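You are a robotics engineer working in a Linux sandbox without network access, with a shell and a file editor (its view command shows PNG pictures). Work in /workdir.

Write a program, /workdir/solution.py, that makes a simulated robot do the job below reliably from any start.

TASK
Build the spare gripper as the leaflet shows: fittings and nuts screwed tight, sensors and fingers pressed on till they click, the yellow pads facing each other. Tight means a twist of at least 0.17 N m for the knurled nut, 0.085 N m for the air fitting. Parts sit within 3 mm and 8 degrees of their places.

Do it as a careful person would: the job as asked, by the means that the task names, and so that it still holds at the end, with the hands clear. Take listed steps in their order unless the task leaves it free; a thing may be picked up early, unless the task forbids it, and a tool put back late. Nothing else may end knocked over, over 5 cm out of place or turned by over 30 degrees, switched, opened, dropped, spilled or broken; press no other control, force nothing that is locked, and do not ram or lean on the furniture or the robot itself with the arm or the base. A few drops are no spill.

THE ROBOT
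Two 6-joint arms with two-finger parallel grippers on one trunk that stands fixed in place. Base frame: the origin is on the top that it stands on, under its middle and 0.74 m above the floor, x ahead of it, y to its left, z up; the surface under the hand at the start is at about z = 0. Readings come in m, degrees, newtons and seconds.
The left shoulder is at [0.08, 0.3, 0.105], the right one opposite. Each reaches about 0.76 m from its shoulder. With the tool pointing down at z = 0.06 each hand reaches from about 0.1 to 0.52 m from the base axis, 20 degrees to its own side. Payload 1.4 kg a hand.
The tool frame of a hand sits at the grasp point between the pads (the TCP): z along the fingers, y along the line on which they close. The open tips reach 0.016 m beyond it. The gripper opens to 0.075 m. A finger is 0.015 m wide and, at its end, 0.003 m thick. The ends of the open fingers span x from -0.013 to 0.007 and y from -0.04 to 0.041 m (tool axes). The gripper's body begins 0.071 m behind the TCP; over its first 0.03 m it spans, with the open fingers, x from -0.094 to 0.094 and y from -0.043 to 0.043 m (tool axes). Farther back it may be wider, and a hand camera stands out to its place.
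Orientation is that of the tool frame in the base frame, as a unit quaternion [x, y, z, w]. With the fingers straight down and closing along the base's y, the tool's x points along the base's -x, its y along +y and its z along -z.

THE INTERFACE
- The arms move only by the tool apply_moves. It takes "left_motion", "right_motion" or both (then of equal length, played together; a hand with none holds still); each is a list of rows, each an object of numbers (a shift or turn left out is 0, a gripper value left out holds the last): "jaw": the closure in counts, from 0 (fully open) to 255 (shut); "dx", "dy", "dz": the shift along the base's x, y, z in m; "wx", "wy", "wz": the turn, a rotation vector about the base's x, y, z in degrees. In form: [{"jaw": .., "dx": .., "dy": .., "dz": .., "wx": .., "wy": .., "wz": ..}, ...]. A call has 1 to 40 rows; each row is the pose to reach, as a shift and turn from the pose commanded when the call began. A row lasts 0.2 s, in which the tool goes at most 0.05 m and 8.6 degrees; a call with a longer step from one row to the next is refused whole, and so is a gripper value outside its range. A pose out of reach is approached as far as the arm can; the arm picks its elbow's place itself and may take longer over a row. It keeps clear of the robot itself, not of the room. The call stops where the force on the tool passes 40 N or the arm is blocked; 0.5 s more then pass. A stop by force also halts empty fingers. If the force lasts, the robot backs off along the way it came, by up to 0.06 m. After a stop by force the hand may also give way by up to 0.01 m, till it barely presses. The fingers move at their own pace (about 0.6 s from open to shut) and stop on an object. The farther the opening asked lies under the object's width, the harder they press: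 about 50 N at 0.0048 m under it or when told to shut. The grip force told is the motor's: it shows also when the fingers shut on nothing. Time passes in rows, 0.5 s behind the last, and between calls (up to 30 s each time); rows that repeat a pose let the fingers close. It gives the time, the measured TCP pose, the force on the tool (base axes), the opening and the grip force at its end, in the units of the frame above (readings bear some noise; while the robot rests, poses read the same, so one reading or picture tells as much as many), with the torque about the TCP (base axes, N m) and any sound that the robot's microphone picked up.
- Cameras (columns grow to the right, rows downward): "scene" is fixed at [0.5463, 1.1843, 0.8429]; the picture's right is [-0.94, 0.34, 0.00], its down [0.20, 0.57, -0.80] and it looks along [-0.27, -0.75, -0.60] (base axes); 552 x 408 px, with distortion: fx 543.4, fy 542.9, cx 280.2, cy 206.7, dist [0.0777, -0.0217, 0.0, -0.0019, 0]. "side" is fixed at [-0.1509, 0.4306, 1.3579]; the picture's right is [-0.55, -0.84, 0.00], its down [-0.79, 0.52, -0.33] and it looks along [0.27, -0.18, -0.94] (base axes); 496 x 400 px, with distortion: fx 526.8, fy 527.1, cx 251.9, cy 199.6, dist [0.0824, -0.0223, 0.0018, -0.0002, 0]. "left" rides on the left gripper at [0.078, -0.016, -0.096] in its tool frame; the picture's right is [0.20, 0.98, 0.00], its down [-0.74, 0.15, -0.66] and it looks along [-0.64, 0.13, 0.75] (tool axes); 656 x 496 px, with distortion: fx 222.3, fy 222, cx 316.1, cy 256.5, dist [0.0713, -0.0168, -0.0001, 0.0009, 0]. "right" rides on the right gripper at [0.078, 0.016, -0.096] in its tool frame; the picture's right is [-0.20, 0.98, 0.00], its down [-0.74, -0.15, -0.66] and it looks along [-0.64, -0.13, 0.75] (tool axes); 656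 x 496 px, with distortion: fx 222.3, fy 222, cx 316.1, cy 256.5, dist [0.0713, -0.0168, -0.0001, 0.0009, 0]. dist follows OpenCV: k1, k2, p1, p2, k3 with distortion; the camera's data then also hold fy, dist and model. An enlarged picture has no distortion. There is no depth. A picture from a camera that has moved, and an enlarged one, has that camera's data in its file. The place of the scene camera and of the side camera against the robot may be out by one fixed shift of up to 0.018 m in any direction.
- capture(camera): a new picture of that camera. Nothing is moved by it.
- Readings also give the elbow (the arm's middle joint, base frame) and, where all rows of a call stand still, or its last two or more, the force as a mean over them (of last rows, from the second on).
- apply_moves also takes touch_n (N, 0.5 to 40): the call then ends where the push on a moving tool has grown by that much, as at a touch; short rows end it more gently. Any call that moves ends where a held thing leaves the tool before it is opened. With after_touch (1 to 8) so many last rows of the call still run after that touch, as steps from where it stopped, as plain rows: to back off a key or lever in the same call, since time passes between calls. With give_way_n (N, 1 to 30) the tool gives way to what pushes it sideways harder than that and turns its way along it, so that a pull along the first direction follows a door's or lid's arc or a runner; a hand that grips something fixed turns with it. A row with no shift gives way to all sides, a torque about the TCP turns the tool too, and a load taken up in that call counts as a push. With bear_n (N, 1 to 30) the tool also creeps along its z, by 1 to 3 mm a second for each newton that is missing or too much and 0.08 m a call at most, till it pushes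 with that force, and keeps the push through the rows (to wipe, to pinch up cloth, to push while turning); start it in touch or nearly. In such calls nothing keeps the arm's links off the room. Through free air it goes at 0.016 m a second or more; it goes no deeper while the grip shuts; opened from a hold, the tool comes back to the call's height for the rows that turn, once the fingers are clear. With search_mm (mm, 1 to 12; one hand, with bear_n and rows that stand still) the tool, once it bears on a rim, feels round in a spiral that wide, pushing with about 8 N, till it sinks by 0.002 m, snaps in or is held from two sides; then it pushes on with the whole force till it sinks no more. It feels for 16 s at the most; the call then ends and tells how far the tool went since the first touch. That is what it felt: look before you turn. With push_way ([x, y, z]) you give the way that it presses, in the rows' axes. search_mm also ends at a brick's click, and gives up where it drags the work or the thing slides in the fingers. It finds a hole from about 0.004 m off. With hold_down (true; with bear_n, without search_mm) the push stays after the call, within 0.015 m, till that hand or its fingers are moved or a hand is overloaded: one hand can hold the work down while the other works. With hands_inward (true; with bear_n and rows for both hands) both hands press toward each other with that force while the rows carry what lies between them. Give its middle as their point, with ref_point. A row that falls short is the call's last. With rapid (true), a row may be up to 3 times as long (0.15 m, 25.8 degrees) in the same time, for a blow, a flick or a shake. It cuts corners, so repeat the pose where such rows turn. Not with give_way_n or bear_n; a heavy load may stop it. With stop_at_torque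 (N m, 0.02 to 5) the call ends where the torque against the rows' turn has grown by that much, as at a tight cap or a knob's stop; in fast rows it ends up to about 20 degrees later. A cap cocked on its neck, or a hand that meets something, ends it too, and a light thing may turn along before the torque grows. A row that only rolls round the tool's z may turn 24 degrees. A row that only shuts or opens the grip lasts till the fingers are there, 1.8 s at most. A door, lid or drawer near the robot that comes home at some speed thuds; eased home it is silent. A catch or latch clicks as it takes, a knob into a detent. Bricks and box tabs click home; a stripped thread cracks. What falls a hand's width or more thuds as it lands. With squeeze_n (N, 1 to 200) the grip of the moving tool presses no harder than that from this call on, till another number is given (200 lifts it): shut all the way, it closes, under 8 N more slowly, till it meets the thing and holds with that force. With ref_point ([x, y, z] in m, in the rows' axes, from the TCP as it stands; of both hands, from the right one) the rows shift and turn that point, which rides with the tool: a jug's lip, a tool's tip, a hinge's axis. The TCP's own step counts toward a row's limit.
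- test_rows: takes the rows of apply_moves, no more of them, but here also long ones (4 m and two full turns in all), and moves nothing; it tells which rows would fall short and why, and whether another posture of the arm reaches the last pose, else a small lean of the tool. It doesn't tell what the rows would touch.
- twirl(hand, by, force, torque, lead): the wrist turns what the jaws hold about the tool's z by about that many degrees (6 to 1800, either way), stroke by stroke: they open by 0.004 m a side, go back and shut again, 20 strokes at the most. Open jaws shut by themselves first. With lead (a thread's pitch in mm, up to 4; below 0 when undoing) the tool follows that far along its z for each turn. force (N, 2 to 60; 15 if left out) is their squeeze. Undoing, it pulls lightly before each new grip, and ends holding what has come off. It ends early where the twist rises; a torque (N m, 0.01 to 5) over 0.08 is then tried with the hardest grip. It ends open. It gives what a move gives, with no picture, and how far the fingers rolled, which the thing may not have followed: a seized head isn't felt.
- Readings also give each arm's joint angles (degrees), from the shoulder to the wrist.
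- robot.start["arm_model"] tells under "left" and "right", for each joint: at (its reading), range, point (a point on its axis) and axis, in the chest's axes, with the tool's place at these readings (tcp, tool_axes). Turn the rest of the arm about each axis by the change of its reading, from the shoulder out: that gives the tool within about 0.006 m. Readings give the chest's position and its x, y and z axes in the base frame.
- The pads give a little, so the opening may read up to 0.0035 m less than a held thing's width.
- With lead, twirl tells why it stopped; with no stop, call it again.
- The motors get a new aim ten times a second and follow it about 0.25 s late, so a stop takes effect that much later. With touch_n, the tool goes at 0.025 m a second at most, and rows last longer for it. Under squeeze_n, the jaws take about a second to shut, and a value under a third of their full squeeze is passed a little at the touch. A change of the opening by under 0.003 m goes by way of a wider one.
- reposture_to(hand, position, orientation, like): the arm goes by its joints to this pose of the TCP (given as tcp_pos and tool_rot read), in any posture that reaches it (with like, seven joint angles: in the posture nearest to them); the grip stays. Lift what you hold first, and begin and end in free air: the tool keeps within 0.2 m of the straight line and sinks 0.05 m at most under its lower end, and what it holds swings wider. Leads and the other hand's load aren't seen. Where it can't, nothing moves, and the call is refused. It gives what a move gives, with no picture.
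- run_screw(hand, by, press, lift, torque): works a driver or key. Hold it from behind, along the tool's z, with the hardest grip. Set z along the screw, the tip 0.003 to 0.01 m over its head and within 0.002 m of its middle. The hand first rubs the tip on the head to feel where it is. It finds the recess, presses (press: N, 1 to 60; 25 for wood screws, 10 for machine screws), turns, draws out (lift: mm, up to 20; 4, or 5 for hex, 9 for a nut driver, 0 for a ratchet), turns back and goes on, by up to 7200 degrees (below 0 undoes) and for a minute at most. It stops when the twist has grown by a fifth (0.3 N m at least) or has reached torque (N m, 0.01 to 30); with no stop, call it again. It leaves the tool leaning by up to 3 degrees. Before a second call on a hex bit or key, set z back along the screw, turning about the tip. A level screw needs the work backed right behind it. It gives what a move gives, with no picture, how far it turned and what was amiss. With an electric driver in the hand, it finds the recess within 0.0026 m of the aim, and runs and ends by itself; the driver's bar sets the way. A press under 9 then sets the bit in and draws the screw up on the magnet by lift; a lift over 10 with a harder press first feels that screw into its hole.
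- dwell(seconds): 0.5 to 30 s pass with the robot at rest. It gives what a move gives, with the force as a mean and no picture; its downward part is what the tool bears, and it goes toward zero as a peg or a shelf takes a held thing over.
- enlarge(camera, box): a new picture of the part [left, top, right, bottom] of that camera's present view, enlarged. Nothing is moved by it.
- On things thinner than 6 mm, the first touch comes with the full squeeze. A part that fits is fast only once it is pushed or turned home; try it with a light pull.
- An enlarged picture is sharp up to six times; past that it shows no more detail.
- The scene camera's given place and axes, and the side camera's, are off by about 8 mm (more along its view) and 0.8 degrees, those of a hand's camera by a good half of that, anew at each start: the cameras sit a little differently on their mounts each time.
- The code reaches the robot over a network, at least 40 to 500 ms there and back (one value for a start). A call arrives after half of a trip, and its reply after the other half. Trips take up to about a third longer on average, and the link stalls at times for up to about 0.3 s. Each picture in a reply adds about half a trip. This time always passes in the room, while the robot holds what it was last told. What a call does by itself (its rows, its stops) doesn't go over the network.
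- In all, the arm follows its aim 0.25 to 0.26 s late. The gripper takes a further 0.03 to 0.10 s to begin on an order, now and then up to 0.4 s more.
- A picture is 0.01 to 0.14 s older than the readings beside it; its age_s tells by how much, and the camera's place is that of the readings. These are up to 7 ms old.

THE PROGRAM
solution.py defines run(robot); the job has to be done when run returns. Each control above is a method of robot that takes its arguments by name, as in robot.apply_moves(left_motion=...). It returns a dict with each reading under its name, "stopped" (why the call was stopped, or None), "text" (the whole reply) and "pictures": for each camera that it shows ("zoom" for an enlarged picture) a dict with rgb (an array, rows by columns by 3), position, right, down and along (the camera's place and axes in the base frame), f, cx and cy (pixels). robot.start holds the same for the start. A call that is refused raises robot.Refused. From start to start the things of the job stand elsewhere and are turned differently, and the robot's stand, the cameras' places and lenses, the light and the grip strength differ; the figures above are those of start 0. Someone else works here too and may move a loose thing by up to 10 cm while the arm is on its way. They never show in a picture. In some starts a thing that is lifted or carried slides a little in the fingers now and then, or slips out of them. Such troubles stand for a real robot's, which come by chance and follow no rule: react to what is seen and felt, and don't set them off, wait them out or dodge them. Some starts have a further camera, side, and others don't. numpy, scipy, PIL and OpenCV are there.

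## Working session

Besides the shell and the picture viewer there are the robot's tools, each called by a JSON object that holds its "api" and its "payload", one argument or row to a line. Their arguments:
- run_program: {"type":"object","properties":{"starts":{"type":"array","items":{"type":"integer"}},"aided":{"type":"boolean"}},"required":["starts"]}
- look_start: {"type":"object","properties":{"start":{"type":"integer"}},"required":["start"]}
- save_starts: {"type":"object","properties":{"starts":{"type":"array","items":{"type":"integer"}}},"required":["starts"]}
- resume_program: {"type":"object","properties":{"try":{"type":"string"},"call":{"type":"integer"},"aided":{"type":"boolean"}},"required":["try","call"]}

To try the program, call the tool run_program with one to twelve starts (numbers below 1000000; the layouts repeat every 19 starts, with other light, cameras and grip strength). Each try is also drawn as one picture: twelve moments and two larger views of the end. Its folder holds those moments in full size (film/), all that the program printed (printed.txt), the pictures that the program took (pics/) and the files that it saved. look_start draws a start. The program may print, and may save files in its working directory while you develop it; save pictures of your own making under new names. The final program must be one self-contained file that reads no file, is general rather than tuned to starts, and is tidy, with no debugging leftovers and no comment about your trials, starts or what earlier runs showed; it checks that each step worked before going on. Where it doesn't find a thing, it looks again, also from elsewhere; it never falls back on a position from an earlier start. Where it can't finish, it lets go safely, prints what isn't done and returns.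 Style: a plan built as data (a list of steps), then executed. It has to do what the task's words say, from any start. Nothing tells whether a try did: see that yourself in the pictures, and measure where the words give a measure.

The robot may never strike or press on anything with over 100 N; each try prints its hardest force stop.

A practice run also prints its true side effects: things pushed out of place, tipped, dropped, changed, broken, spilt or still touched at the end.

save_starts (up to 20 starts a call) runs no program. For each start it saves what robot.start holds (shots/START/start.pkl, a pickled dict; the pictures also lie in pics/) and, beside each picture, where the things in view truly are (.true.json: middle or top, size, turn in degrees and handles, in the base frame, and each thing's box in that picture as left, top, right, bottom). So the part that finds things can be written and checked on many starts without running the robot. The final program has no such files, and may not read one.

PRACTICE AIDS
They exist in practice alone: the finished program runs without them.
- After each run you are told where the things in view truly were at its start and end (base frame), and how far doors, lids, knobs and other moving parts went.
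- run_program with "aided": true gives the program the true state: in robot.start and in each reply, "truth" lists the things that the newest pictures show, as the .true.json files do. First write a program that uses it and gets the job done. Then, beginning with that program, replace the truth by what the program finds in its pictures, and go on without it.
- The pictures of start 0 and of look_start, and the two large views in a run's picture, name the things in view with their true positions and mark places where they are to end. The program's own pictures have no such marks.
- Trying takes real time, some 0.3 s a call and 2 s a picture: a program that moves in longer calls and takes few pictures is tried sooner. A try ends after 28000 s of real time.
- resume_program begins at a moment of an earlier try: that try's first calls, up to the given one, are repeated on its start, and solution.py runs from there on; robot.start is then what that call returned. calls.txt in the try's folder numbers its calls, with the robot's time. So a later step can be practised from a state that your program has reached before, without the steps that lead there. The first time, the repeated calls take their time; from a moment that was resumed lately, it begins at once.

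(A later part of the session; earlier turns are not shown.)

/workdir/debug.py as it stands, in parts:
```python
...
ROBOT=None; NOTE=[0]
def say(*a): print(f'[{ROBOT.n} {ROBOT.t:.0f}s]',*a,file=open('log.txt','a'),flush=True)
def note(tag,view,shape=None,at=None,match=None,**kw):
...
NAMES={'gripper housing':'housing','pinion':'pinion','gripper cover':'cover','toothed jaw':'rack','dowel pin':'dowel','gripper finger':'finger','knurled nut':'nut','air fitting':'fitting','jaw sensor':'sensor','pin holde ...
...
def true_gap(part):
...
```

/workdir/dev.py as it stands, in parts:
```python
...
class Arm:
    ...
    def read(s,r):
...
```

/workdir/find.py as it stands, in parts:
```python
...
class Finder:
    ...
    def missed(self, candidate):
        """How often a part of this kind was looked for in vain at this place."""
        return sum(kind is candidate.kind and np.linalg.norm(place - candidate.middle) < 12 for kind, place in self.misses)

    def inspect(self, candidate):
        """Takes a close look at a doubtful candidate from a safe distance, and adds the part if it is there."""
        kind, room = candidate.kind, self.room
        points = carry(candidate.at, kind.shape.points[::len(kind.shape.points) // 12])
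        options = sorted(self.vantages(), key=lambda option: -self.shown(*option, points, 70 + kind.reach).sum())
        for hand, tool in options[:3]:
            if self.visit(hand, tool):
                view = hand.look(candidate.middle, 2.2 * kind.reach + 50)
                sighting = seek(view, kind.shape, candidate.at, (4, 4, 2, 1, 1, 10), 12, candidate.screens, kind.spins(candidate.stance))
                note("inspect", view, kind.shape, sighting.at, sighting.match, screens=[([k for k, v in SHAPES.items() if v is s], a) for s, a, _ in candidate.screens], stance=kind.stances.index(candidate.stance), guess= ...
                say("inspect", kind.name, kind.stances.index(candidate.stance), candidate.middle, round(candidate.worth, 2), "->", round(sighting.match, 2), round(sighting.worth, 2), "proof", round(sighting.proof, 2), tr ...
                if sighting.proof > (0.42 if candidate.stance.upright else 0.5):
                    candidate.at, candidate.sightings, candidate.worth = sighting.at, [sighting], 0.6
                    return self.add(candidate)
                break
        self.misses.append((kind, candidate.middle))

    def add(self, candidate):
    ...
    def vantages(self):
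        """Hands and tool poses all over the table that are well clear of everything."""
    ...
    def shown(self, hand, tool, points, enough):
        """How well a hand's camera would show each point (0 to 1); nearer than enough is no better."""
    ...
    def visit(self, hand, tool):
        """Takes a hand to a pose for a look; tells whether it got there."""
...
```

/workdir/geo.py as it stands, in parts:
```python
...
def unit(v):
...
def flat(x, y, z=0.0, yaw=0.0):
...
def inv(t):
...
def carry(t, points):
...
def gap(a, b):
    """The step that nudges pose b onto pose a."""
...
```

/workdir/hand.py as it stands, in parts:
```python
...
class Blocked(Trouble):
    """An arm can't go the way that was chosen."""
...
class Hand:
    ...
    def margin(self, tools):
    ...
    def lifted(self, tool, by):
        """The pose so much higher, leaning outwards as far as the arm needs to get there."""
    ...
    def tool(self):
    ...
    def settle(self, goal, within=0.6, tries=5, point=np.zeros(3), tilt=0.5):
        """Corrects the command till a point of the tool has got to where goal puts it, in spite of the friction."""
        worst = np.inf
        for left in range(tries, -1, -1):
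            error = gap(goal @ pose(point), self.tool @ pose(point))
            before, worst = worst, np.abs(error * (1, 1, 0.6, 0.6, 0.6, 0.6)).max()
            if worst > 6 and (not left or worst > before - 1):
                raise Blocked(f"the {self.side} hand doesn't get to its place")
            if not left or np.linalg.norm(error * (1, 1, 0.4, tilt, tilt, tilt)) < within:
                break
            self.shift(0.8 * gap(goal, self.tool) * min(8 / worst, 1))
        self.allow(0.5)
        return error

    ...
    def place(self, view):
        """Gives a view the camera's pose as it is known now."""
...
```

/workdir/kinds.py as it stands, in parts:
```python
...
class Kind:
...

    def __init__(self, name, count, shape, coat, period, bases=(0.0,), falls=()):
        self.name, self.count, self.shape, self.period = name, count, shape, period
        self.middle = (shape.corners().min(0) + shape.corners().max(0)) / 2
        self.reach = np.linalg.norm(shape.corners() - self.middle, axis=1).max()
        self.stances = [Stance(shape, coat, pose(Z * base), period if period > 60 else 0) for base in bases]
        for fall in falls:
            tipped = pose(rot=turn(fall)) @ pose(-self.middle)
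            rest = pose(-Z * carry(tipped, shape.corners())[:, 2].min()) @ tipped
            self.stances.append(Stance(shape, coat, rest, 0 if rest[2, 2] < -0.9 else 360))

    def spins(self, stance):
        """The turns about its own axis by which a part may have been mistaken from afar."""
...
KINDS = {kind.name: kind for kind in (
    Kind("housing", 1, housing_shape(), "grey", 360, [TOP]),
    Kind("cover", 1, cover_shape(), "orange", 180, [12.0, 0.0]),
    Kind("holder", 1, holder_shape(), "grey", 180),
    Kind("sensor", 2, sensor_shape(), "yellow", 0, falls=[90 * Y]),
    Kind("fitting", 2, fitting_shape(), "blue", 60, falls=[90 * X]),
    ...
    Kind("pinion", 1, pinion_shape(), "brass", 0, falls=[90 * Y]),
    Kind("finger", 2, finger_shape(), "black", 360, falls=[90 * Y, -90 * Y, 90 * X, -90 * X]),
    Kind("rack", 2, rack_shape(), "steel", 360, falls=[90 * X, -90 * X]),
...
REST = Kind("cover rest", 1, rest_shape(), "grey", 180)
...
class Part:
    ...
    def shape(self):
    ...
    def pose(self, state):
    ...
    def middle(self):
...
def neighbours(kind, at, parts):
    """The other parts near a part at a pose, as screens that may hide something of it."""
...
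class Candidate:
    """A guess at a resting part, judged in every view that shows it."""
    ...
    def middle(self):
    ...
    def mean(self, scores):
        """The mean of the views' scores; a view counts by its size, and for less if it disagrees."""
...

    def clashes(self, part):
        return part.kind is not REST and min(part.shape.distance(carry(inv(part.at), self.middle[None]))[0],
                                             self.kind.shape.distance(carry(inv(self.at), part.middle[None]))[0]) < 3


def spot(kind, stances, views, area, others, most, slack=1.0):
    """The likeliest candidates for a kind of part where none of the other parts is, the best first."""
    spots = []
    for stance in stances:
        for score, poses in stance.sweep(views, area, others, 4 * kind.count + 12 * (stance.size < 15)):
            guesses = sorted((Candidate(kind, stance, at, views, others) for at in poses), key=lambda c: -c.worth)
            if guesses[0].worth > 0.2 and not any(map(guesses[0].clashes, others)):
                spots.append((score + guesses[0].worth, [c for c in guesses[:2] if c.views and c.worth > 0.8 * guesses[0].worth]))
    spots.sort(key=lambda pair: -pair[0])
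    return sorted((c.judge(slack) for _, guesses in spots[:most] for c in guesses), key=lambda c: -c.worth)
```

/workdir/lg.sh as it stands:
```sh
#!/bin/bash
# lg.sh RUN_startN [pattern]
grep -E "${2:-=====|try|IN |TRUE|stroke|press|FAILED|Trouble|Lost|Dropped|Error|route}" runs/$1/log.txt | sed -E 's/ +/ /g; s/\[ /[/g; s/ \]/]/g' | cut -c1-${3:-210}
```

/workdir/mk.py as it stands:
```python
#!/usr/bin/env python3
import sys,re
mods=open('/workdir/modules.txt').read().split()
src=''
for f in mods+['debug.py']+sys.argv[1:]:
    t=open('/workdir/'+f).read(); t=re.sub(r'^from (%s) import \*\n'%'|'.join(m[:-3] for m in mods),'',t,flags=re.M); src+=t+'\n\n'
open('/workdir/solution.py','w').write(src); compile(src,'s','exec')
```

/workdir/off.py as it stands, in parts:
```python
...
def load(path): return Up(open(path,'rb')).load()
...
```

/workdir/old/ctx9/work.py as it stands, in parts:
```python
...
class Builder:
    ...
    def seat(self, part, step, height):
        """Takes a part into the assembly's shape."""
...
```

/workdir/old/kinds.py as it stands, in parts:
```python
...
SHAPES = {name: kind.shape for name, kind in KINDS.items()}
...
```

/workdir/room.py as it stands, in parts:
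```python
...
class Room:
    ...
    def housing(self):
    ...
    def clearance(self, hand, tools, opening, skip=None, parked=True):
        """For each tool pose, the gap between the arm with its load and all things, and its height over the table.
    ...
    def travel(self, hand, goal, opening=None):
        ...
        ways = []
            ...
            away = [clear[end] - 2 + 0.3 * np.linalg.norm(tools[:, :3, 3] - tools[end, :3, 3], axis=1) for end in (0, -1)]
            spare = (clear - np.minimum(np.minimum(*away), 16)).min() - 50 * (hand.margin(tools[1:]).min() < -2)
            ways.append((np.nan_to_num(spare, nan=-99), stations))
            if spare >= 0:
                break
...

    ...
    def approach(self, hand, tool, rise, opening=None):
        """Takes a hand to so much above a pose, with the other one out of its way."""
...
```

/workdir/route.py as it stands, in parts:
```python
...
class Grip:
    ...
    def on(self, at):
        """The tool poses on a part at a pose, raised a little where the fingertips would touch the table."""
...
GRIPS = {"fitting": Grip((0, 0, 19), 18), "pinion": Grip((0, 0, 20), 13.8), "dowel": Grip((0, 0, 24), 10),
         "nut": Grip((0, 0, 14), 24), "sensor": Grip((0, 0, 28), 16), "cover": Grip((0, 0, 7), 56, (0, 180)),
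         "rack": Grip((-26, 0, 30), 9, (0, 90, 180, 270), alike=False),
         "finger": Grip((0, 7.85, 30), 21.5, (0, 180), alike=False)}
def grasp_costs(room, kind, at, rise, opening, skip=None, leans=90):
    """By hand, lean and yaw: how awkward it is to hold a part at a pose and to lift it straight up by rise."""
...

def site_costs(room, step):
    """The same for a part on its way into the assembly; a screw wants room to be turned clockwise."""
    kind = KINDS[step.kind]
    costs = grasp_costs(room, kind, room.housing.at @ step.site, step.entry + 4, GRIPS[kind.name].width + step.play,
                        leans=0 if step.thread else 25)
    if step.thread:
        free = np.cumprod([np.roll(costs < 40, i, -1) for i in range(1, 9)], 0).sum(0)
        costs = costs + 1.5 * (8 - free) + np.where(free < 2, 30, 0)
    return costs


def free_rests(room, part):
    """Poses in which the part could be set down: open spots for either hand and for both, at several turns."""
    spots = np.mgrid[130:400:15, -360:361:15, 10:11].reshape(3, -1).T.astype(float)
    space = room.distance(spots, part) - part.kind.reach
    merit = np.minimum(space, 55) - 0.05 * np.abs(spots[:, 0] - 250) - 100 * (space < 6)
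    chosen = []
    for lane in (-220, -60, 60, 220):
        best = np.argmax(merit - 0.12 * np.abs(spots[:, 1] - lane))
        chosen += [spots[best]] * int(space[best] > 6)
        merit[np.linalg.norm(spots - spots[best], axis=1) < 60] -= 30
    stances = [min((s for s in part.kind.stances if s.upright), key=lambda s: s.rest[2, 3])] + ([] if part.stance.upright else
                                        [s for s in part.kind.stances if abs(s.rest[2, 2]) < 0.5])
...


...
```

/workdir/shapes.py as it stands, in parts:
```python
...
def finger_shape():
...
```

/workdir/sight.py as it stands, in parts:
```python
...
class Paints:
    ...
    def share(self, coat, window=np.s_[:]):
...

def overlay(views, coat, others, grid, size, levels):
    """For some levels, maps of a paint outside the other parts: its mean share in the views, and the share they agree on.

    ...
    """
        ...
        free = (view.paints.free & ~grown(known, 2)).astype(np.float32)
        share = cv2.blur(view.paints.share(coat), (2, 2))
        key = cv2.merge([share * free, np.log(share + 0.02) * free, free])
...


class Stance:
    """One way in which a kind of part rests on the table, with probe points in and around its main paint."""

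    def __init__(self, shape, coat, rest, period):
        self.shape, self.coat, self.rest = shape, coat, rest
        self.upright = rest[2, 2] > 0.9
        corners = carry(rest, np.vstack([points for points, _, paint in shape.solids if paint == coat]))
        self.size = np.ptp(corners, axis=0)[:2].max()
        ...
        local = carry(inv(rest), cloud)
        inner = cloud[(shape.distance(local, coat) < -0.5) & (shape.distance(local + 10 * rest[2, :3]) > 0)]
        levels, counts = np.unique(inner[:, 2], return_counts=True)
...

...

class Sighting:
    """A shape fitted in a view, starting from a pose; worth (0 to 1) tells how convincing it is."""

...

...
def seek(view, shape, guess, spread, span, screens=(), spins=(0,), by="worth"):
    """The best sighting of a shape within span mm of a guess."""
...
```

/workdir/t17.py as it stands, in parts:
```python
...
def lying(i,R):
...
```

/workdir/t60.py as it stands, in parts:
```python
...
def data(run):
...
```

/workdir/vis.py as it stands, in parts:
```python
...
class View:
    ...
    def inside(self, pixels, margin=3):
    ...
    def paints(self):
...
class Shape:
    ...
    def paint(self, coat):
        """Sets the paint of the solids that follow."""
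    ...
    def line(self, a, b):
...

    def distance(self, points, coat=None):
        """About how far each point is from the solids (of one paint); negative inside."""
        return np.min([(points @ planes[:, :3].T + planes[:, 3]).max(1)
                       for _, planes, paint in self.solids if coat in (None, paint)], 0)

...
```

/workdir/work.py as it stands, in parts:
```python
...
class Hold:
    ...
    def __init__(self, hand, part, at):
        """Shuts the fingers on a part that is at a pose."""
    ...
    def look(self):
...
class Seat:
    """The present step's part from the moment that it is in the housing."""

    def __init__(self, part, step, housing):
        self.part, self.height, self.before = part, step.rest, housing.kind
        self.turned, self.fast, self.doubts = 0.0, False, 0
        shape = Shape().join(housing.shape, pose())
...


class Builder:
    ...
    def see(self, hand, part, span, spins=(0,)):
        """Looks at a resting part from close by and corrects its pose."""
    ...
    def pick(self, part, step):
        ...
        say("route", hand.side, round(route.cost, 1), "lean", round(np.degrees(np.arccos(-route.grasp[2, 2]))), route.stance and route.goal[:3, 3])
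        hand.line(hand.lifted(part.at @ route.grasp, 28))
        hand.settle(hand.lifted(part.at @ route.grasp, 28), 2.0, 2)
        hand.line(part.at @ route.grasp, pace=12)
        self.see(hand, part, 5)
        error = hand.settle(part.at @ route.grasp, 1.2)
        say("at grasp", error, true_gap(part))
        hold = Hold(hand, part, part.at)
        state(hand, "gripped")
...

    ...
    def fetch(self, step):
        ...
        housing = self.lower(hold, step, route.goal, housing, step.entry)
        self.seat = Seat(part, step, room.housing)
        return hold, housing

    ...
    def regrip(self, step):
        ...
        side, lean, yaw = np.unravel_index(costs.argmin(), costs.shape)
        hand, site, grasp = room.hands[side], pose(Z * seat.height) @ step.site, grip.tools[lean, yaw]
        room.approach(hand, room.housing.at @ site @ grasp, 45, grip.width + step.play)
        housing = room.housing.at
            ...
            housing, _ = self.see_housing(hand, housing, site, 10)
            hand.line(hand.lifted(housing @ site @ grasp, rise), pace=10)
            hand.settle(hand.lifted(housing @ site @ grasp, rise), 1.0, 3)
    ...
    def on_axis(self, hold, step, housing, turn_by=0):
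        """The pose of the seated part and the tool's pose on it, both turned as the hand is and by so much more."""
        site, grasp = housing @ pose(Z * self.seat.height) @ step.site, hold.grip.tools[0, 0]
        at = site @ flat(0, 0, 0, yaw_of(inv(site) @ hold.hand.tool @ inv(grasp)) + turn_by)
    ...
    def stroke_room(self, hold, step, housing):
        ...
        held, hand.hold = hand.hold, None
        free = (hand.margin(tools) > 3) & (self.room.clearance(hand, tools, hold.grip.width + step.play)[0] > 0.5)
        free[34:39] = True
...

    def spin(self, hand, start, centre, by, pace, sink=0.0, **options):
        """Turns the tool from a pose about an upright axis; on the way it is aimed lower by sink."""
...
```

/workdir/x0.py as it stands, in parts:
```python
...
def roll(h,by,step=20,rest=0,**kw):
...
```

View /workdir/v/a.png

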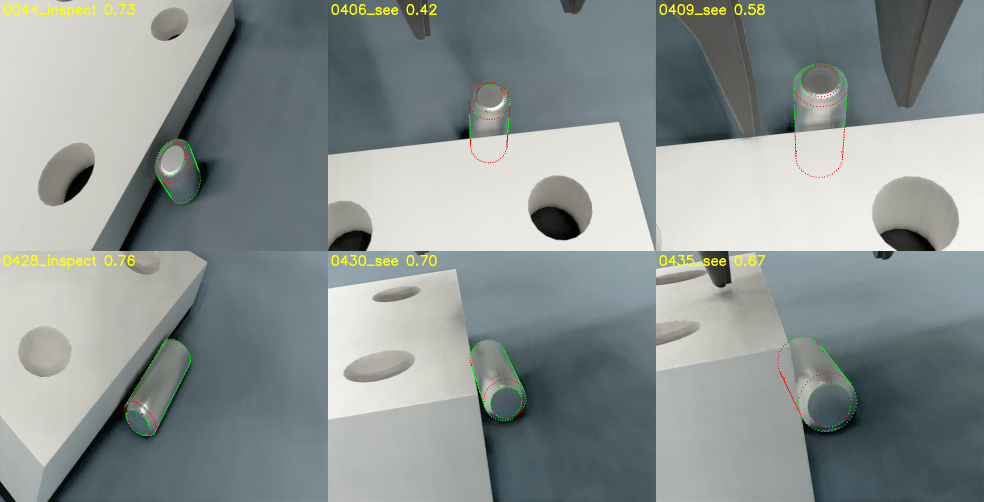

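```bash
cd /workdir && for s in 137 148 149 141; do grep -h -B2 "TROUBLE" runs/030_start$s/log.txt | sed -E 's/ +/ /g' | cut -c1-230; echo; done; grep -h "at grasp" runs/0{27,30}_start*/log.txt | sed -E 's/.*at grasp \[ *//' | awk '{print int($3-0.5+100)-99}' | sort -n | uniq -c | tr '\n' ';'
```

```text
[269 388s] see rack [-3.83 -0.48 1.76 0.57 -0.46 0.28] 0.56 0.67
[270 389s] STOP right right hand out of reach, approached as far as the arm can: row 1 (row 1: the arm would meet the other arm; short by 0.011 m and 0.0 degrees)
[270 389s] TROUBLE the right hand doesn't get to its place in ['mount', 'fetch', 'pick', 'settle']
--
[279 401s] see rack [-0.15 -1.08 1.31 0.86 -0.22 0.16] 0.47 0.56
[280 402s] STOP right right hand out of reach, approached as far as the arm can: row 1 (row 1: the arm would meet the other arm; short by 0.011 m and 0.0 degrees)
[280 402s] TROUBLE the right hand doesn't get to its place in ['mount', 'fetch', 'pick', 'settle']
--
[573 773s] held 0.71 news [-3. -0.8 2.34 0.66 -0.86 0.08] surprise 3.7 taken [-1.29 -0.19 -0.07 0.08 -0.5 0.02]
[573 773s] travel right 18 -14.2 [235.15 -59.46 50.27]
[573 773s] TROUBLE there is no clear way for the right arm in ['mount', 'fetch', 'set_down', 'approach', 'travel']

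[53 103s] housing [ 2.48 0.97 2.02 -0.39 -0.14 0.1 ] 0.75
[53 103s] held 0.7 news [ 0.36 0.57 1.83 0.1 1.42 -0.46] surprise 3.1 taken [1.21 0.17 0.13 0.28 0.78 0. ]
[56 106s] TROUBLE the left hand doesn't get to its place in ['mount', 'fetch', 'lower', 'settle']
--
[100 159s] housing [ 3.6 -2.92 3.36 -0.22 -0.02 -2.99] 0.69
[101 160s] STOP left left hand out of reach, approached as far as the arm can: row 1 (row 1: joint 4 at its end (1 is at the shoulder); short by 0.006 m and 2.0 degrees)
[101 160s] TROUBLE the left hand doesn't get to its place in ['mount', 'screw', 'turn_back', 'settle']

[264 385s] travel left 7 2.0 [315.35 106.96 99.58]
[265 388s] STOP left stopped in row 7 (left hand): the held thing left the tool; the commanded pose is now the measured one
[265 388s] TROUBLE the rack has left the fingers in ['mount', 'fetch', 'approach', 'travel', 'swing', 'play']
--
[358 501s] see dowel [ 2.43 1.33 0.5 -0.17 -0.54 1.18] 0.49 0.58
[358 501s] route left 8.4 lean 15 None
[360 503s] TROUBLE the left hand doesn't get to its place in ['mount', 'fetch', 'pick', 'settle']

[188 344s] ===== pinion cpu 67
[188 344s] travel right 18 -26.1 [18.28 81.81 75. ]
[188 344s] TROUBLE there is no clear way for the right arm in ['mount', 'fetch', 'pick', 'approach', 'travel']
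--
[201 365s] held 0.58 news [-2.16 0.44 0.36 -0.32 -2.38 -0.05] surprise 5.9 taken [-1.57 0.24 -0.23 -0.05 -1.64 -0.01]
[201 365s] travel left 18 -40.3 [177.76 -3.89 96.55]
[201 365s] TROUBLE there is no clear way for the left arm in ['mount', 'fetch', 'approach', 'travel']
--
[1150 1599s] housing [-0.08 -0.49 -0.54 0.41 0.41 -0.54] 0.63
[1152 1601s] housing [ 0.33 0.33 -0.67 -0.29 0.6 0.33] 0.62
[1154 1604s] TROUBLE there is no room to turn the second knurled nut in ['mount', 'screw']

      1 -7;      2 -5;      5 -3;     45 -2;     70 -1;    102 0;     74 1;     32 2;      1 3;      1 4;
```

```bash
cd /workdir && python3 st.py 027 | cut -c1-40; python3 t52.py 030; for s in 150 149; do awk '/===== first knurled/,/===== first sensor/' runs/030_start$s/log.txt | grep -E "try|range|route|====" | sed -E 's/ +/ /g; s/landed.*end/end/' | cut -c1-150 | head -22; done
```

```text
fitting tries 32111411111112111121 range
pinion tries 2121371131 range -0.1 0.3 -
jaw tries 11111111111111111111 range -0.
pin tries 10111111311121111312 range -1.
cover tries 111111111 range  | ends  | c
nut tries 11294129(14)442472694 range -0
sensor tries 117121123312121114 range 1.
finger tries 112112111113111111 range -0
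fitting 24 check up,across,ray [0.24 0.02 0.6 ] [0.26 0.32 0.95] | end along,across,z,tries [-0.05  0.04  3.49  1.33] [0.79 0.54 0.34 0.69]
pinion 12 check up,across,ray [-0.05 -0.1  -1.66] [0.18 0.23 0.93] | end along,across,z,tries [ 0.05 -0.07 -0.34  1.75] [0.61 0.59 0.33 1.36]
rack 24 check up,across,ray [-0.05  0.17 -0.52] [0.65 0.44 1.22] | end along,across,z,tries [-0.13 -0.1  -0.59  1.17] [0.92 1.02 0.86 0.37]
dowel 23 check up,across,ray [-0.3   0.03 -0.11] [0.46 0.28 1.66] | end along,across,z,tries [-0.08  0.13 -0.02  2.04] [0.72 0.7  0.49 1.49]
cover 11 check up,across,ray [-0.49  0.02 -0.47] [0.41 0.32 0.39] | end along,across,z,tries [ 0.07 -0.18  0.61  1.45] [0.38 0.44 0.73 0.78]
nut 21 check up,across,ray [ 0.2  -0.1   1.73] [0.28 0.31 0.92] | end along,across,z,tries [ 0.22 -0.08  6.34  3.95] [1.1  0.92 0.96 3.54]
sensor 20 check up,across,ray [ 1.23 -0.11 -2.08] [0.61 0.22 1.04] | end along,across,z,tries [ 0.21 -0.09  0.61  1.8 ] [0.84 0.61 0.54 1.66]
finger 19 check up,across,ray [-0.41  0.04  1.51] [0.47 0.22 0.82] | end along,across,z,tries [0.45 0.13 2.66 1.58] [0.88 0.55 2.79 1.27]
[396 703s] ===== first knurled nut cpu 107
[398 708s] route left -2.6 lean 0 None
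[412 729s] range nut -0.91 [ 2.88 5.14 13.09]
[423 743s] try 0 settled [0.14 0.11 0.19] end [-0.37 0.09 13.33 2.17 0.47 -0.05] f [-0.3 0.9 8.1] 
[427 749s] try 1 settled [ 0.24 0.09 -1.02] end [-0.07 0.75 13.33 2.66 0.23 -0.13] f [ 0.7 0.4 11.4] 
[432 756s] try 2 settled [ 0.1 -0.36 -0.19] end [ 0.09 -0.08 13.29 2.04 0.3 -0.12] f [-1. 0. 9.6] 
[437 762s] try 3 settled [-0.25 -0.3 0.19] end [ 0.58 -0.3 13.23 1.36 0.15 -0.07] f [-1.3 1.2 9.7] 
[443 770s] try 4 settled [-0.07 0.15 -0.02] end [-1.32 0.4 13.06 2.12 0.26 -0.16] f [-0.6 0.5 9.3] 
[449 777s] range nut -1.37 [ 4. 4.25 12.63]
[456 787s] try 5 settled [-0.49 0.04 0.03] end [-0.42 -0.72 5.92 2.72 0.16 -0.08] f [-2.9 2.2 -0.6] 
[566 988s] ===== second knurled nut cpu 127
[569 998s] route right 24.7 lean 0 [250. 60. 0.]
[588 1030s] route left -3.0 lean 0 None
[604 1049s] range nut -0.72 [ 5.49 -2.59 13.28]
[612 1060s] try 0 settled [ 0.08 0.36 -0.56] end [-0.47 0.45 13.42 0.79 -0.98 -0.04] f [1. 0.3 6.6] 
[620 1071s] try 1 settled [-0.3 -0.02 -0.27] end [-0.93 -0.09 13.38 0.65 -0.84 -0.06] f [-1.2 0.3 5.4] 
[625 1077s] try 2 settled [-0.26 0.01 -0.85] end [-0.71 -0. 13.4 0.19 -0.3 -0.02] f [-2. 1.1 4.7] 
[629 1083s] try 3 settled [-0.13 -0.09 -0.62] end [-0.3 -0.56 13.75 0.37 -0.49 -0.12] f [-1.5 0.6 6. ] 
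[634 1090s] try 4 settled [-0.01 -0.05 -0.66] end [ 0.61 1.05 13.61 0.09 -0.34 -0.13] f [-2.4 2.6 6.4] 
[639 1095s] range nut -0.74 [ 3.5 -4.6 13.26]
[646 1105s] try 5 settled [ 0.02 -0.28 -0.15] end [-0.89 -0.57 13.85 0.41 -0.29 0.07] f [-0.1 1.3 5.5] 
[654 1115s] try 6 settled [-0.34 0.11 -0.31] end [-0.52 0.32 13.71 0.66 -0.6 -0.03] f [0.1 2. 4.9] 
[468 616s] ===== first knurled nut cpu 98
[470 620s] route left -1.2 lean 0 None
[485 635s] range nut 0.89 [-2.29 3.97 14.89]
[497 646s] try 0 settled [0.63 0.38 1.93] end [-0.66 -0.71 13.54 -0.3 0.22 -0.13] f [-0.9 1.1 1.3] 
[505 654s] try 1 settled [ 0.12 -0.3 -0.12] end [ 0.63 0.91 13. 0.25 0.08 -0.12] f [-0.2 0.5 1.8] 
[511 659s] try 2 settled [ 0.5 -0.18 0.48] end [-0.13 -0.13 13.46 0.13 -0.16 0.22] f [-1. 0.8 1. ] 
[518 666s] try 3 settled [-0.11 0.33 0.5 ] end [ 0.06 1.45 13.08 0.16 -0.36 0.09] f [ 0.9 -0.1 2.3] 
[527 674s] try 4 settled [-0.08 0.56 0.18] end [ 0.4 -0.72 12.78 0.21 0.32 -0.06] f [-0.9 1.1 1.8] 
[531 678s] range nut 0.71 [-4.07 1.52 14.71]
[541 687s] try 5 settled [-0.39 0. -0.76] end [ 1.61 1.16 13.66 -0.06 0.18 -0.3 ] f [0.6 0.7 2.9] 
[550 695s] try 6 settled [ 0.4 -0.13 0.14] end [-0.4 -1. 13.38 -0.01 0.23 0.03] f [-3.7 4.2 -0.2] 
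[559 704s] try 7 settled [-0.35 -0.56 1.11] end [-0.44 -0.71 13.46 0.04 -0.21 -0.23] f [0.1 0.3 2. ] 
[568 712s] try 8 settled [-1.18 1.35 -2.36] end [ 0.54 1.35 12.77 -0.3 0.2 0.28] f [ 0.3 -0.6 3. ] 
[574 718s] try 9 settled [-0.07 -0.11 -0.5 ] end [-1.4 -0.77 13.2 0.2 0.2 -0.08] f [-0.9 0.9 2.1] 
[577 721s] range nut 0.83 [-3.78 2.52 14.83]
[588 731s] try 10 settled [-1.3 0.77 -1.83] end [ 2.05 1.51 13.33 -0.13 0.24 -0.48] f [ 0.8 -0.8 3.5] 
[597 739s] try 11 settled [ 0.38 0.19 -0.79] end [-0.93 0.65 12.62 -0.24 0.15 -0.26] f [-6.1 7.1 -0.4] 
[605 746s] try 12 settled [-0.26 0.15 0.58] end [ 0. -1.2 13.16 -0.11 0.17 0.12] f [-1. 2.3 1. ] 
[616 756s] try 13 settled [ 0.46 -0.63 0.88] end [ 0.09 3.37 7.31 -0.41 0.71 0.03] f [ 3.1 -5.8 1.7] 
[719 907s] ===== second knurled nut cpu 118
[722 915s] route right 23.2 lean 0 [220. -60. 0.]
[744 942s] route left -1.8 lean 0 None
```

```bash
cd /workdir && cat > ed.py <<'E'
def sub(f,a,b):
    t=open(f).read(); assert t.count(a)==1,(f,a,t.count(a)); open(f,'w').write(t.replace(a,b))
def cut(f,a,b,new):
    t=open(f).read(); i=t.index(a); j=t.index(b,i+1) if b else len(t); open(f,'w').write(t[:i]+new+t[j:])
E
python3 - <<'E'
from ed import *
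cut('route.py','def site_costs','def free_rests','''def site_costs(room, step):
    """The same for a part on its way into the assembly; a screw wants room to be turned clockwise."""
    grip, at = GRIPS[step.kind], room.housing.at @ step.site
    costs = grasp_costs(room, KINDS[step.kind], at, step.entry + 4, grip.width + step.play, leans=25)
    if step.thread:
        roomy = (costs < 40) & (np.array([hand.margin(grip.on(at)) for hand in room.hands]) > 4)
        free = np.cumprod([np.roll(roomy, i, -1) for i in range(9)], 0).sum(0)
        costs = costs + 2 * (9 - free) + np.where(free < 3, 30, 0)
    return costs


def eased(room, hand, part, grasp):
    """A grasp, shifted and turned a little where that keeps the fingers farther from the neighbours."""
    turns = (0, 5, -5) if part.stance.upright and not part.kind.period else (0,)
    options = [(part.at @ flat(0, 0, 0, by) @ grasp, shift, by) for shift in (0, 1.5, -1.5, 3, -3) for by in turns]
    tools = np.array([pose(shift * unit(np.cross(Z, tool[:3, 1]))) @ tool for tool, shift, _ in options])
    clear = room.clearance(hand, tools, GRIPS[part.kind.name].opening, part)[0]
    merit = np.minimum(clear, 5) - [0.2 * abs(shift) + 0.02 * abs(by) for _, shift, by in options]
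    return tools[np.nan_to_num(merit, nan=-99).argmax()]


''')
sub('room.py','''            spare = (clear - np.minimum(np.minimum(*away), 16)).min() - 50 * (hand.margin(tools[1:]).min() < -2)
''','''            margins = hand.margin(tools)
            spare = (clear - np.minimum(np.minimum(*away), 16)).min() - 50 * (margins.min() < min(margins[0], 0) - 2)
''')
sub('hand.py','''        worst = np.inf
''','''        worst, stuck = np.inf, 0
''')
sub('hand.py','''            if worst > 6 and (not left or worst > before - 1):
                raise''','''            stuck += worst > max(6, before - 1)
            if stuck > 2 or worst > 6 and not left:
                say("stuck", error, left, self.force)
                raise''')
sub('work.py','''        hand.line(hand.lifted(part.at @ route.grasp, 28))
        hand.settle(hand.lifted(part.at @ route.grasp, 28), 2.0, 2)
        hand.line(part.at @ route.grasp, pace=12)
        self.see(hand, part, 5)
        error = hand.settle(part.at @ route.grasp, 1.2)
        say("at grasp", error, true_gap(part))
''','''        grasp = inv(part.at) @ eased(room, hand, part, route.grasp)
        say("eased", gap(grasp, route.grasp))
        hand.line(hand.lifted(part.at @ grasp, 28))
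        hand.settle(hand.lifted(part.at @ grasp, 28), 2.0, 3)
        hand.line(part.at @ grasp, pace=12)
        self.see(hand, part, 5)
        error = hand.settle(part.at @ grasp, 1.2)
        say("at grasp", error, true_gap(part))
        if error[2] < -4:
            raise Blocked(f"the fingers don't get down to the {part.kind.name}")
''')
sub('work.py','''    def __init__(self, part, step, housing):
        self.part, self.height, self.before = part, step.rest, housing.kind
''','''    def __init__(self, part, step, housing, grasp):
        self.part, self.grasp, self.height, self.before = part, grasp, step.rest, housing.kind
''')
sub('work.py','Seat(part, step, room.housing)','Seat(part, step, room.housing, route.grasp)')
sub('work.py','''        hand, site, grasp = room.hands[side], pose(Z * seat.height) @ step.site, grip.tools[lean, yaw]
        room.approach(hand, room.housing.at @ site @ grasp, 45,''','''        hand, site, seat.grasp = room.hands[side], pose(Z * seat.height) @ step.site, grip.tools[lean, yaw]
        room.approach(hand, room.housing.at @ site @ seat.grasp, 45,''')
t=open('work.py').read(); t=t.replace('hand.lifted(housing @ site @ grasp, rise)','hand.lifted(housing @ site @ seat.grasp, rise)'); open('work.py','w').write(t)
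sub('work.py','@ step.site, hold.grip.tools[0, 0]','@ step.site, self.seat.grasp')
cut('work.py','''        free = (hand.margin(tools) > 3)''','    def spin(','''        clear = self.room.clearance(hand, tools, hold.grip.width + step.play)[0]
        hand.hold = held
        for least in (0.5, -0.7, -2):
            free = (hand.margin(tools) > 3) & (clear > least)
            free[34:39] = True
            ways = [5 * int(np.cumprod(way).sum()) for way in (free[37:], free[35::-1])]
            if sum(ways) >= 70:
                break
        return ways

''')
# finger paints
sub('vis.py','''    def distance(self, points, coat=None):
        """About how far each point is from the solids (of one paint); negative inside."""''','''    def distance(self, points, coats=None):
        """About how far each point is from the solids (of some paints); negative inside."""''')
sub('vis.py','if coat in (None, paint)], 0)','if not coats or paint in coats], 0)')
t=open('sight.py').read(); i=t.index('def overlay'); j=t.index('class Sighting'); m=t[i:j]
m=m.replace('views, coat, others','views, coats, others').replace('maps of a paint outside the other parts: its mean','maps of some paints outside the other parts: their mean').replace('view.paints.share(coat), (2, 2)','sum(map(view.paints.share, coats)), (2, 2)')
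m=m.replace('shape, coat, rest','shape, coats, rest').replace('self.coat,','self.coats,').replace('paint == coat]','paint in coats]').replace('distance(local, coat)','distance(local, coats)').replace('its main paint.','its main paints.')
open('sight.py','w').write(t[:i]+m+t[j:])
t=open('kinds.py').read(); t=t.replace('shape, coat, period','shape, coats, period').replace('Stance(shape, coat, ','Stance(shape, coats.split(), ').replace('finger_shape(), "black"','finger_shape(), "black yellow"'); open('kinds.py','w').write(t)
cut('find.py','    def inspect','    def add','''    def inspect(self, candidate):
        """Takes a close look at a doubtful candidate from a safe distance, and adds the part if it is there."""
        kind, (x, y, _) = candidate.kind, candidate.middle
        points = carry(candidate.at, kind.shape.points[::len(kind.shape.points) // 12])
        options = sorted(self.vantages(), key=lambda option: -self.shown(*option, points, 70 + kind.reach).sum())
        hand = next((hand for hand, tool in options[:3] if self.visit(hand, tool)), None)
        if hand:
            view, span = hand.look(candidate.middle, 2.6 * kind.reach + 45), kind.reach
            guesses = [candidate] + spot(kind, kind.stances, [view], (x - span, x + span, y - span, y + span), self.room.parts, 3)
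            best = max((guess.prove(view) for guess in guesses), key=attrgetter("worth"))
            note("inspect", view, kind.shape, best.at, best.sightings[0].match, screens=[([k for k, v in SHAPES.items() if v is s], a) for s, a, _ in candidate.screens], stance=kind.stances.index(best.stance), guess=candidate.at, table=hand.table, truth=ROBOT.truths[0])
            say("inspect", kind.name, kind.stances.index(candidate.stance), (round(x), round(y)), "->", kind.stances.index(best.stance), best.middle, "proof", round(best.worth, 2), true_gap(best))
            if best.worth > 0.57 and not any(map(best.clashes, self.room.parts)):
                return self.add(best)
        self.misses.append((kind, np.array([x, y])))

''')
sub('find.py','np.linalg.norm(place - candidate.middle) < 12','np.linalg.norm(place[:2] - candidate.middle[:2]) < 12')
sub('kinds.py','''    def clashes(self, part):''','''    def prove(self, view):
        """Judges the guess anew in one close view, more strictly if the part is to be lying."""
        sighting = seek(view, self.kind.shape, self.at, (4, 4, 2, 1, 1, 10), 12, self.screens, self.kind.spins(self.stance))
        self.at, self.sightings, self.worth = sighting.at, [sighting], sighting.proof + (0.15 if self.stance.upright else 0.07)
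        return self

    def clashes(self, part):''')
E
grep -n "\.coat\b" *.py | grep -v "^t[0-9]\|^solution\|^vis" | head; ./mk.py x5.py; python3 t65.py | sed 's/np.float64//g' | grep -v "^  " | cut -c1-250
```

```text
[((0.6), [0.34, 1.0]), ((1.3), [0.43, 0.83]), ((1.1), [0.5, 0.81]), ((0.8), [0.41, 1.0])]
[([542.0, 429.0, 35.0], 173, 0, (0.68)), ([564.0, 428.0, 10.0], -6, 1, (0.53)), ([541.0, 443.0, 18.0], -42, 4, (0.3)), ([540.0, 425.0, 18.0], 58, 3, (0.27)), ([536.0, 444.0, 15.0], -73, 4, (0.27)), ([540.0, 430.0, 11.0], 133, 1, (0.26)), ([518.0, 441
[((0.6), [0.3, 1.0]), ((0.5), [0.23, 1.0]), ((0.5), [0.29, 1.0]), ((0.4), [0.25, 1.0]), ((1.1), [0.42, 0.96])]
[([560.0, 435.0, 11.0], 21, 1, (0.61)), ([565.0, 426.0, 11.0], -8, 1, (0.55)), ([2.0, 402.0, 34.0], 105, 0, (0.26)), ([502.0, 423.0, 18.0], -62, 3, (0.26)), ([24.0, 398.0, 17.0], 29, 4, (0.25)), ([6.0, 387.0, 34.0], 130, 0, (0.25)), ([492.0, 419.0, 1
[((0.5), [0.3, 1.0]), ((0.8), [0.49, 0.84]), ((0.8), [0.42, 1.0]), ((1.1), [0.47, 1.0])]
[([558.0, 438.0, 2.0], 30, 1, (0.61)), ([568.0, 434.0, 8.0], 12, 1, (0.55)), ([559.0, 441.0, 15.0], -31, 4, (0.46)), ([560.0, 441.0, 17.0], -35, 4, (0.44)), ([547.0, 431.0, 18.0], -47, 4, (0.35)), ([547.0, 428.0, 18.0], -54, 4, (0.34)), ([524.0, 426.
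```

```bash
cd /workdir && python3 - <<'E'
from ed import *
sub('kinds.py','4 * kind.count + 12 * (stance.size < 15)','4 * kind.count + 12 * (stance.size < 15 or stance.upright and stance.size < 100)')
E
./mk.py x5.py; python3 t65.py | sed 's/np.float64//g' | grep -v "^  " | cut -c1-150 | grep "^\[(\["; cat > t67.py <<'E'
from t60 import *
import time
R=[]
class P_:
    def __init__(s,shape,at): s.shape,s.at=shape,at; s.kind=next((k for k in KINDS.values() if k.shape is shape),REST); s.middle=carry(at,s.kind.middle)
for run in ('029','030'):
  for f,v,K,d,scr,pos,dist in data(run):
    if len(sys.argv)>1 and int(f.split('start')[1].split('/')[0])%2!=int(sys.argv[1]): continue
    others=[P_(s,a) for s,a,_ in scr]; t0=time.time()
    c=Candidate(K,K.stances[d['stance']],d['guess'],[],others); x,y,_=c.middle; r=K.reach
    G=[c]+spot(K,K.stances,[v],(x-r,x+r,y-r,y+r),others,3)
    b=max((g.prove(v) for g in G),key=attrgetter('worth'))
    T=[t for t in d['truth'] if NAMES.get(t['name'])==K.name]
    dist,t=min(((np.linalg.norm(np.multiply(t['centre'],1000)[:2]-b.middle[:2]),t) for t in T),key=lambda x:x[0]) if T else (999,None)
    ok=dist<10 and (t['tilt']>45)==(not b.stance.upright)
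    near_=min([np.linalg.norm(np.multiply(t['centre'],1000)[:2]-(x,y)) for t in T]+[999])
    R.append((bool(ok),K.name,K.stances.index(b.stance),round(float(b.worth),2),f[5:23],round(near_),round(time.time()-t0,1)))
print('true',sorted((r[3],r[1],r[2]) for r in R if r[0])[:8],len([r for r in R if r[0]]))
print('false',sorted([(r[3],)+r[1:3]+r[4:6] for r in R if not r[0]])[-7:],len([r for r in R if not r[0]]),'time',np.mean([r[-1] for r in R]))
print('missed',[r for r in R if not r[0] and r[5]<30])
E
(python3 t67.py 0 > v/o0.txt &  python3 t67.py 1 > v/o1.txt; wait; cat v/o0.txt v/o1.txt)
```

```text
[([542.0, 429.0, 35.0], 173, 0, (0.68)), ([564.0, 428.0, 10.0], -6, 1, (0.53)), ([541.0, 443.0, 18.0], -42, 4, (0.3)), ([540.0, 425.0, 18.0], 58, 3, (
[([560.0, 435.0, 11.0], 21, 1, (0.61)), ([565.0, 426.0, 11.0], -8, 1, (0.55)), ([2.0, 402.0, 34.0], 105, 0, (0.26)), ([502.0, 423.0, 18.0], -62, 3, (0
[([558.0, 438.0, 2.0], 30, 1, (0.61)), ([568.0, 434.0, 8.0], 12, 1, (0.55)), ([559.0, 441.0, 15.0], -31, 4, (0.46)), ([560.0, 441.0, 17.0], -35, 4, (0
true [(0.15, 'cover', 0), (0.15, 'housing', 0), (0.15, 'housing', 0), (0.15, 'housing', 0), (0.61, 'dowel', 0), (0.63, 'dowel', 0), (0.65, 'dowel', 0), (0.65, 'dowel', 0)] 55
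false [(0.47, 'dowel', 0, '029_start118/n0049', 795), (0.48, 'dowel', 0, '029_start120/n0061', 782), (0.51, 'dowel', 0, '029_start116/n0042', 298), (0.51, 'dowel', 0, '029_start118/n0055', 623), (0.52, 'dowel', 0, '030_start136/n0040', 549), (0.52, 'dowel', 1, '029_start120/n0057', 601), (0.55, 'dowel', 1, '029_start118/n0053', 631)] 36 time 1.3252747252747255
missed [(False, 'fitting', 1, 0.34, '029_start132/n0044', 9, 1.9)]
true [(0.15, 'cover', 0), (0.15, 'housing', 0), (0.64, 'rack', 0), (0.65, 'dowel', 0), (0.65, 'rack', 0), (0.7, 'dowel', 0), (0.7, 'dowel', 0), (0.72, 'dowel', 0)] 39
false [(0.43, 'dowel', 0, '029_start115/n0053', 539), (0.43, 'dowel', 0, '029_start131/n0053', 579), (0.49, 'dowel', 0, '029_start119/n0062', 130), (0.49, 'rack', 1, '029_start131/n0047', 318), (0.51, 'dowel', 0, '029_start131/n0055', 352), (0.67, 'dowel', 1, '030_start135/n0428', 21), (0.74, 'dowel', 0, '030_start137/n0042', 245)] 20 time 1.4372881355932203
missed [(False, 'dowel', 1, 0.67, '030_start135/n0428', 21, 0.8)]
```

```bash
cd /workdir && ./lg.sh 029_start132 "fitting" 140; ./show.py 3 0.5 runs/029_start132/n004[04]_inspect.pkl $(grep -l . runs/029_start132/n*inspect.pkl | tail -n +8 | head -1); cat > t68.py <<'E'
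from t60 import *
for f,v,K,d,scr,pos,dist in data('029'):
    if K.name in ('cover','housing'): print(f,K.name,[(k,(a[:3,3]-d['at'][:3,3]).round().tolist()) for k,a in d['screens']][:3], d['match'])
E
python3 t68.py | head -4 | cut -c1-250
```

```text
[40 85s] inspect fitting 0 [319.99 -160.21 16.43] 0.6 -> 0.45 0.56 true [0. 0.2] yaw 27.0 tilt 0
[42 90s] inspect fitting 0 [321.69 -247.82 15.48] 0.53 -> 0.52 0.63 true [-2.7 1.8] yaw 85.0 tilt 0
[44 94s] inspect fitting 1 [328.08 -157.05 8.42] 0.35 -> 0.13 0.06 true [-8.1 -3.] yaw 27.0 tilt 0
runs/029_start115/n0040_inspect.pkl housing [(['sensor'], [12.0, -102.0, -40.0])] 0.6995856583105315
runs/029_start115/n0063_inspect.pkl cover [([], [-0.0, -0.0, -12.0]), (['rack'], [-48.0, 150.0, -12.0])] 0.0
runs/029_start116/n0059_inspect.pkl housing [(['finger'], [-34.0, 152.0, -38.0])] 0.0
runs/029_start118/n0057_inspect.pkl cover [([], [0.0, 0.0, -12.0]), (['finger'], [-9.0, 127.0, -12.0]), (['rack'], [-95.0, 115.0, -12.0])] 0.0
```

View /workdir/v/a.png

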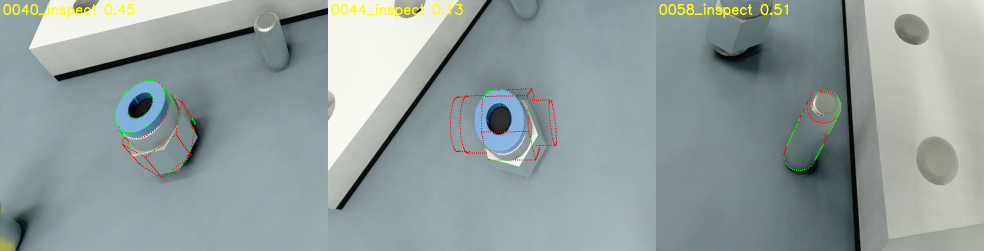

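```bash
cd /workdir && grep -H "left the fingers" runs/0*/log.txt | grep TROUBLE | sed -E 's/ +/ /g; s/runs.//; s/.log.txt//' | cut -c1-150; awk '/left the fingers/{c=14} c-->0' runs/030_start149/log.txt | sed -E 's/ +/ /g' | cut -c1-150 | grep -v travel; grep -H "held" runs/0{27,30}*/log.txt | awk '{for(i=1;i<=NF;i++) if($i=="surprise" && $(i+1)>30) print}' | sed -E 's/ +/ /g; s/runs.//; s/.log.txt//' | cut -c1-170 | awk -F: '!s[$1]++'
```

```text
027_start102:[495 710s] TROUBLE the rack has left the fingers in ['mount', 'fetch', 'approach', 'travel', 'swing', 'play']
027_start110:[528 771s] TROUBLE the nut has left the fingers in ['mount', 'fetch', 'set_down', 'shift', 'play']
030_start149:[265 388s] TROUBLE the rack has left the fingers in ['mount', 'fetch', 'approach', 'travel', 'swing', 'play']
[277 412s] found rack 0 [229.83 373.58 18. ] -22 0.69 true [ 0.2 -3.6] yaw -22.0 tilt 0
[279 418s] see rack [ 0.56 -0.81 0.4 -0.58 0.18 0.13] 0.54 0.67
[279 418s] route left 1.1 lean 0 None
[282 420s] see rack [-0.24 0.43 -0.35 0.19 -0.16 -0.32] 0.63 0.64
[282 420s] at grasp [-0.34 0.63 -0.12 0.19 0.09 -0.12] true [-0.1 -3.2] yaw -22.0 tilt 0
[283 422s] gripped p [205.94 382.21 39.82] lag [-0.4 -0.2 -0.3] f [ 0.5 0.3 -0.3] tq [ 0.02 0.03 -0.01] w 8.3 g 55 
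027_start103:[199 322s] held 0.57 news [-2.61 1.72 -1.05 -2.81 -2.32 -0.33] surprise 36.4 taken [-1. 1.12 -3.45 -2.07 -2.53 -1.2 ]
027_start104:[401 499s] held 0.5 news [-2.07 1.25 1.51 -4.51 0.33 0.13] surprise 31.2 taken [-1.91 0.97 1.16 -3.49 0.55 0.19]
027_start110:[308 478s] held 0.62 news [-5.28 -1.51 -0.46 2.37 -1.63 0.01] surprise 32.3 taken [-3.67 -1.03 -2.84 1.92 -1.72 0.18]
030_start135:[302 500s] held 0.44 news [-6.78 3.39 -2.37 -1.33 -2.02 -1.02] surprise 38.2 taken [-5.66 0.93 -3.64 -0.4 -1.73 1.95]
030_start137:[233 350s] held 0.5 news [-1.11 -1.45 0.61 5.85 -4.88 -0.11] surprise 50.6 taken [-0.88 -1.13 0.26 4.49 -4.41 -0.2 ]
030_start149:[456 605s] held 0.62 news [-0.67 0. 4.07 0.93 0.17 -0.14] surprise 32.1 taken [-0.67 0.02 4.07 0.6 0.16 -0.14]
030_start150:[942 1582s] held 0.39 news [-19.26 -5.27 22.6 2.77 2.7 1.85] surprise 93.7 taken [-10.29 -0.49 12.79 0.11 4.46 -0.19]
```

```bash
cd /workdir && ./lg.sh 027_start103 "found finger|see finger|finger isn" 130; ./lg.sh 027_start100 "TROUBLE|FAILED" 150 | head -5; cat runs/027_start103/calls.txt | sed -n '984,987p' | cut -c1-200; ls runs/027_start103 | grep -v "^n\|^ck"; grep -h "\] see" runs/0{27,30}*/log.txt | sed -E 's/\[ +/[/g; s/ +/ /g' | tr -d '[]' | awk '{d=sqrt($5*$5+$6*$6); if(d>9) print}' | cut -c1-100
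```

```text
[38 50s] found finger 0 [207.88 232.56 34.] 97 0.72 true [-0.9 -2.6] yaw 97.0 tilt 0
[38 50s] found finger 0 [388.07 315.9 34.] 70 0.72 true [-2.1 -3.9] yaw 69.0 tilt 0
[987 1565s] see finger [-10.74 -0.93 -3.31 1.55 -0.5 -5.] 0.2 0.25
[987 1565s] TROUBLE the finger isn't where it was in ['mount', 'fetch', 'pick', 'see']
[997 1579s] found finger 2 [364.92 287.81 10.28] 64 0.64 true [-1.9 -4.8] yaw -117.0 tilt 100
[999 1589s] see finger [-0.82 0.27 -0.99 -0.14 0.54 0.63] 0.8 0.82
[1002 1592s] see finger [0.05 -0.2 -0.62 0.17 0.63 0.03] 0.72 0.78
[1030 1636s] see finger [-6.68 -4.83 -4.65 1.43 -0.4 2.91] 0.35 0.43
[1035 1642s] see finger [15.17 25.79 -1.13 -0.68 0.51 -1.77] 0.46 0.18
[1052 1668s] see finger [3.4 -6.35 -0.45 -0.35 -0.13 -0.69] 0.77 0.8
[1055 1670s] see finger [-0.1 -0.25 -0.18 -0.03 -0.04 -0.08] 0.73 0.76
[465 727s] FAILED the dowel can't be found ['steps:2098', 'carry_out:2011', 'mount:1984', 'fetch:1791', 'require:1409', 'search:1423']
984 1556.0 s enlarge
985 1561.4 s apply_moves
986 1564.7 s apply_moves
987 1564.8 s enlarge
calls.txt
film
film.png
log.txt
pics
printed.txt
solution.py
514 864s see dowel -9.03 -2.05 3.42 -0. -0.19 -1.47 0.4 0.45
987 1565s see finger -10.74 -0.93 -3.31 1.55 -0.5 -5.  0.2 0.25
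1035 1642s see finger 15.17 25.79 -1.13 -0.68 0.51 -1.77 0.46 0.18
386 485s see rack 18.42 1.02 0.84 -1.2 0.52 -179.9  0.54 0.67
241 421s see rack -7.97 5.97 2.02 2.06 -1.95 -0.62 0.51 0.65
```

```bash
cd /workdir && cat > t69.py <<'E'
from off import *
import re
for d in sorted(glob.glob(f'runs/{sys.argv[1]}_start*')):
    f=glob.glob(d+'/n*_inspect.pkl')
    if not f: print(d,'none'); continue
    T=pickle.load(open(f[0],'rb'))['truth']; out=[]
    for m in re.finditer(r'\[(\d+) \d+s\] found (\w+) (\d) \[([^\]]*)\]',open(d+'/log.txt').read()):
        p=np.array(m[4].split(),float); D=[np.linalg.norm(np.multiply(t['centre'],1000)[:2]-p[:2]) for t in T if NAMES.get(t['name'])==m[2]]
        if m[2]!='holder' and min(D+[999])>9: out.append((m[1],m[2],m[3],p[:2].round().tolist(),round(min(D+[999]))))
    print(d[5:],out)
E
python3 t69.py 030; python3 t69.py 029
```

```text
030_start133 []
030_start134 []
030_start135 [('428', 'dowel', '1', [380.0, -374.0], 17)]
030_start136 []
030_start137 [('42', 'dowel', '0', [249.0, -535.0], 248)]
030_start138 []
030_start141 []
030_start146 []
030_start148 []
030_start149 [('277', 'rack', '0', [230.0, 374.0], 10)]
030_start150 []
runs/030_start151 none
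029_start115 []
029_start116 []
029_start118 []
029_start119 []
029_start120 []
029_start122 []
029_start131 []
029_start132 []
```

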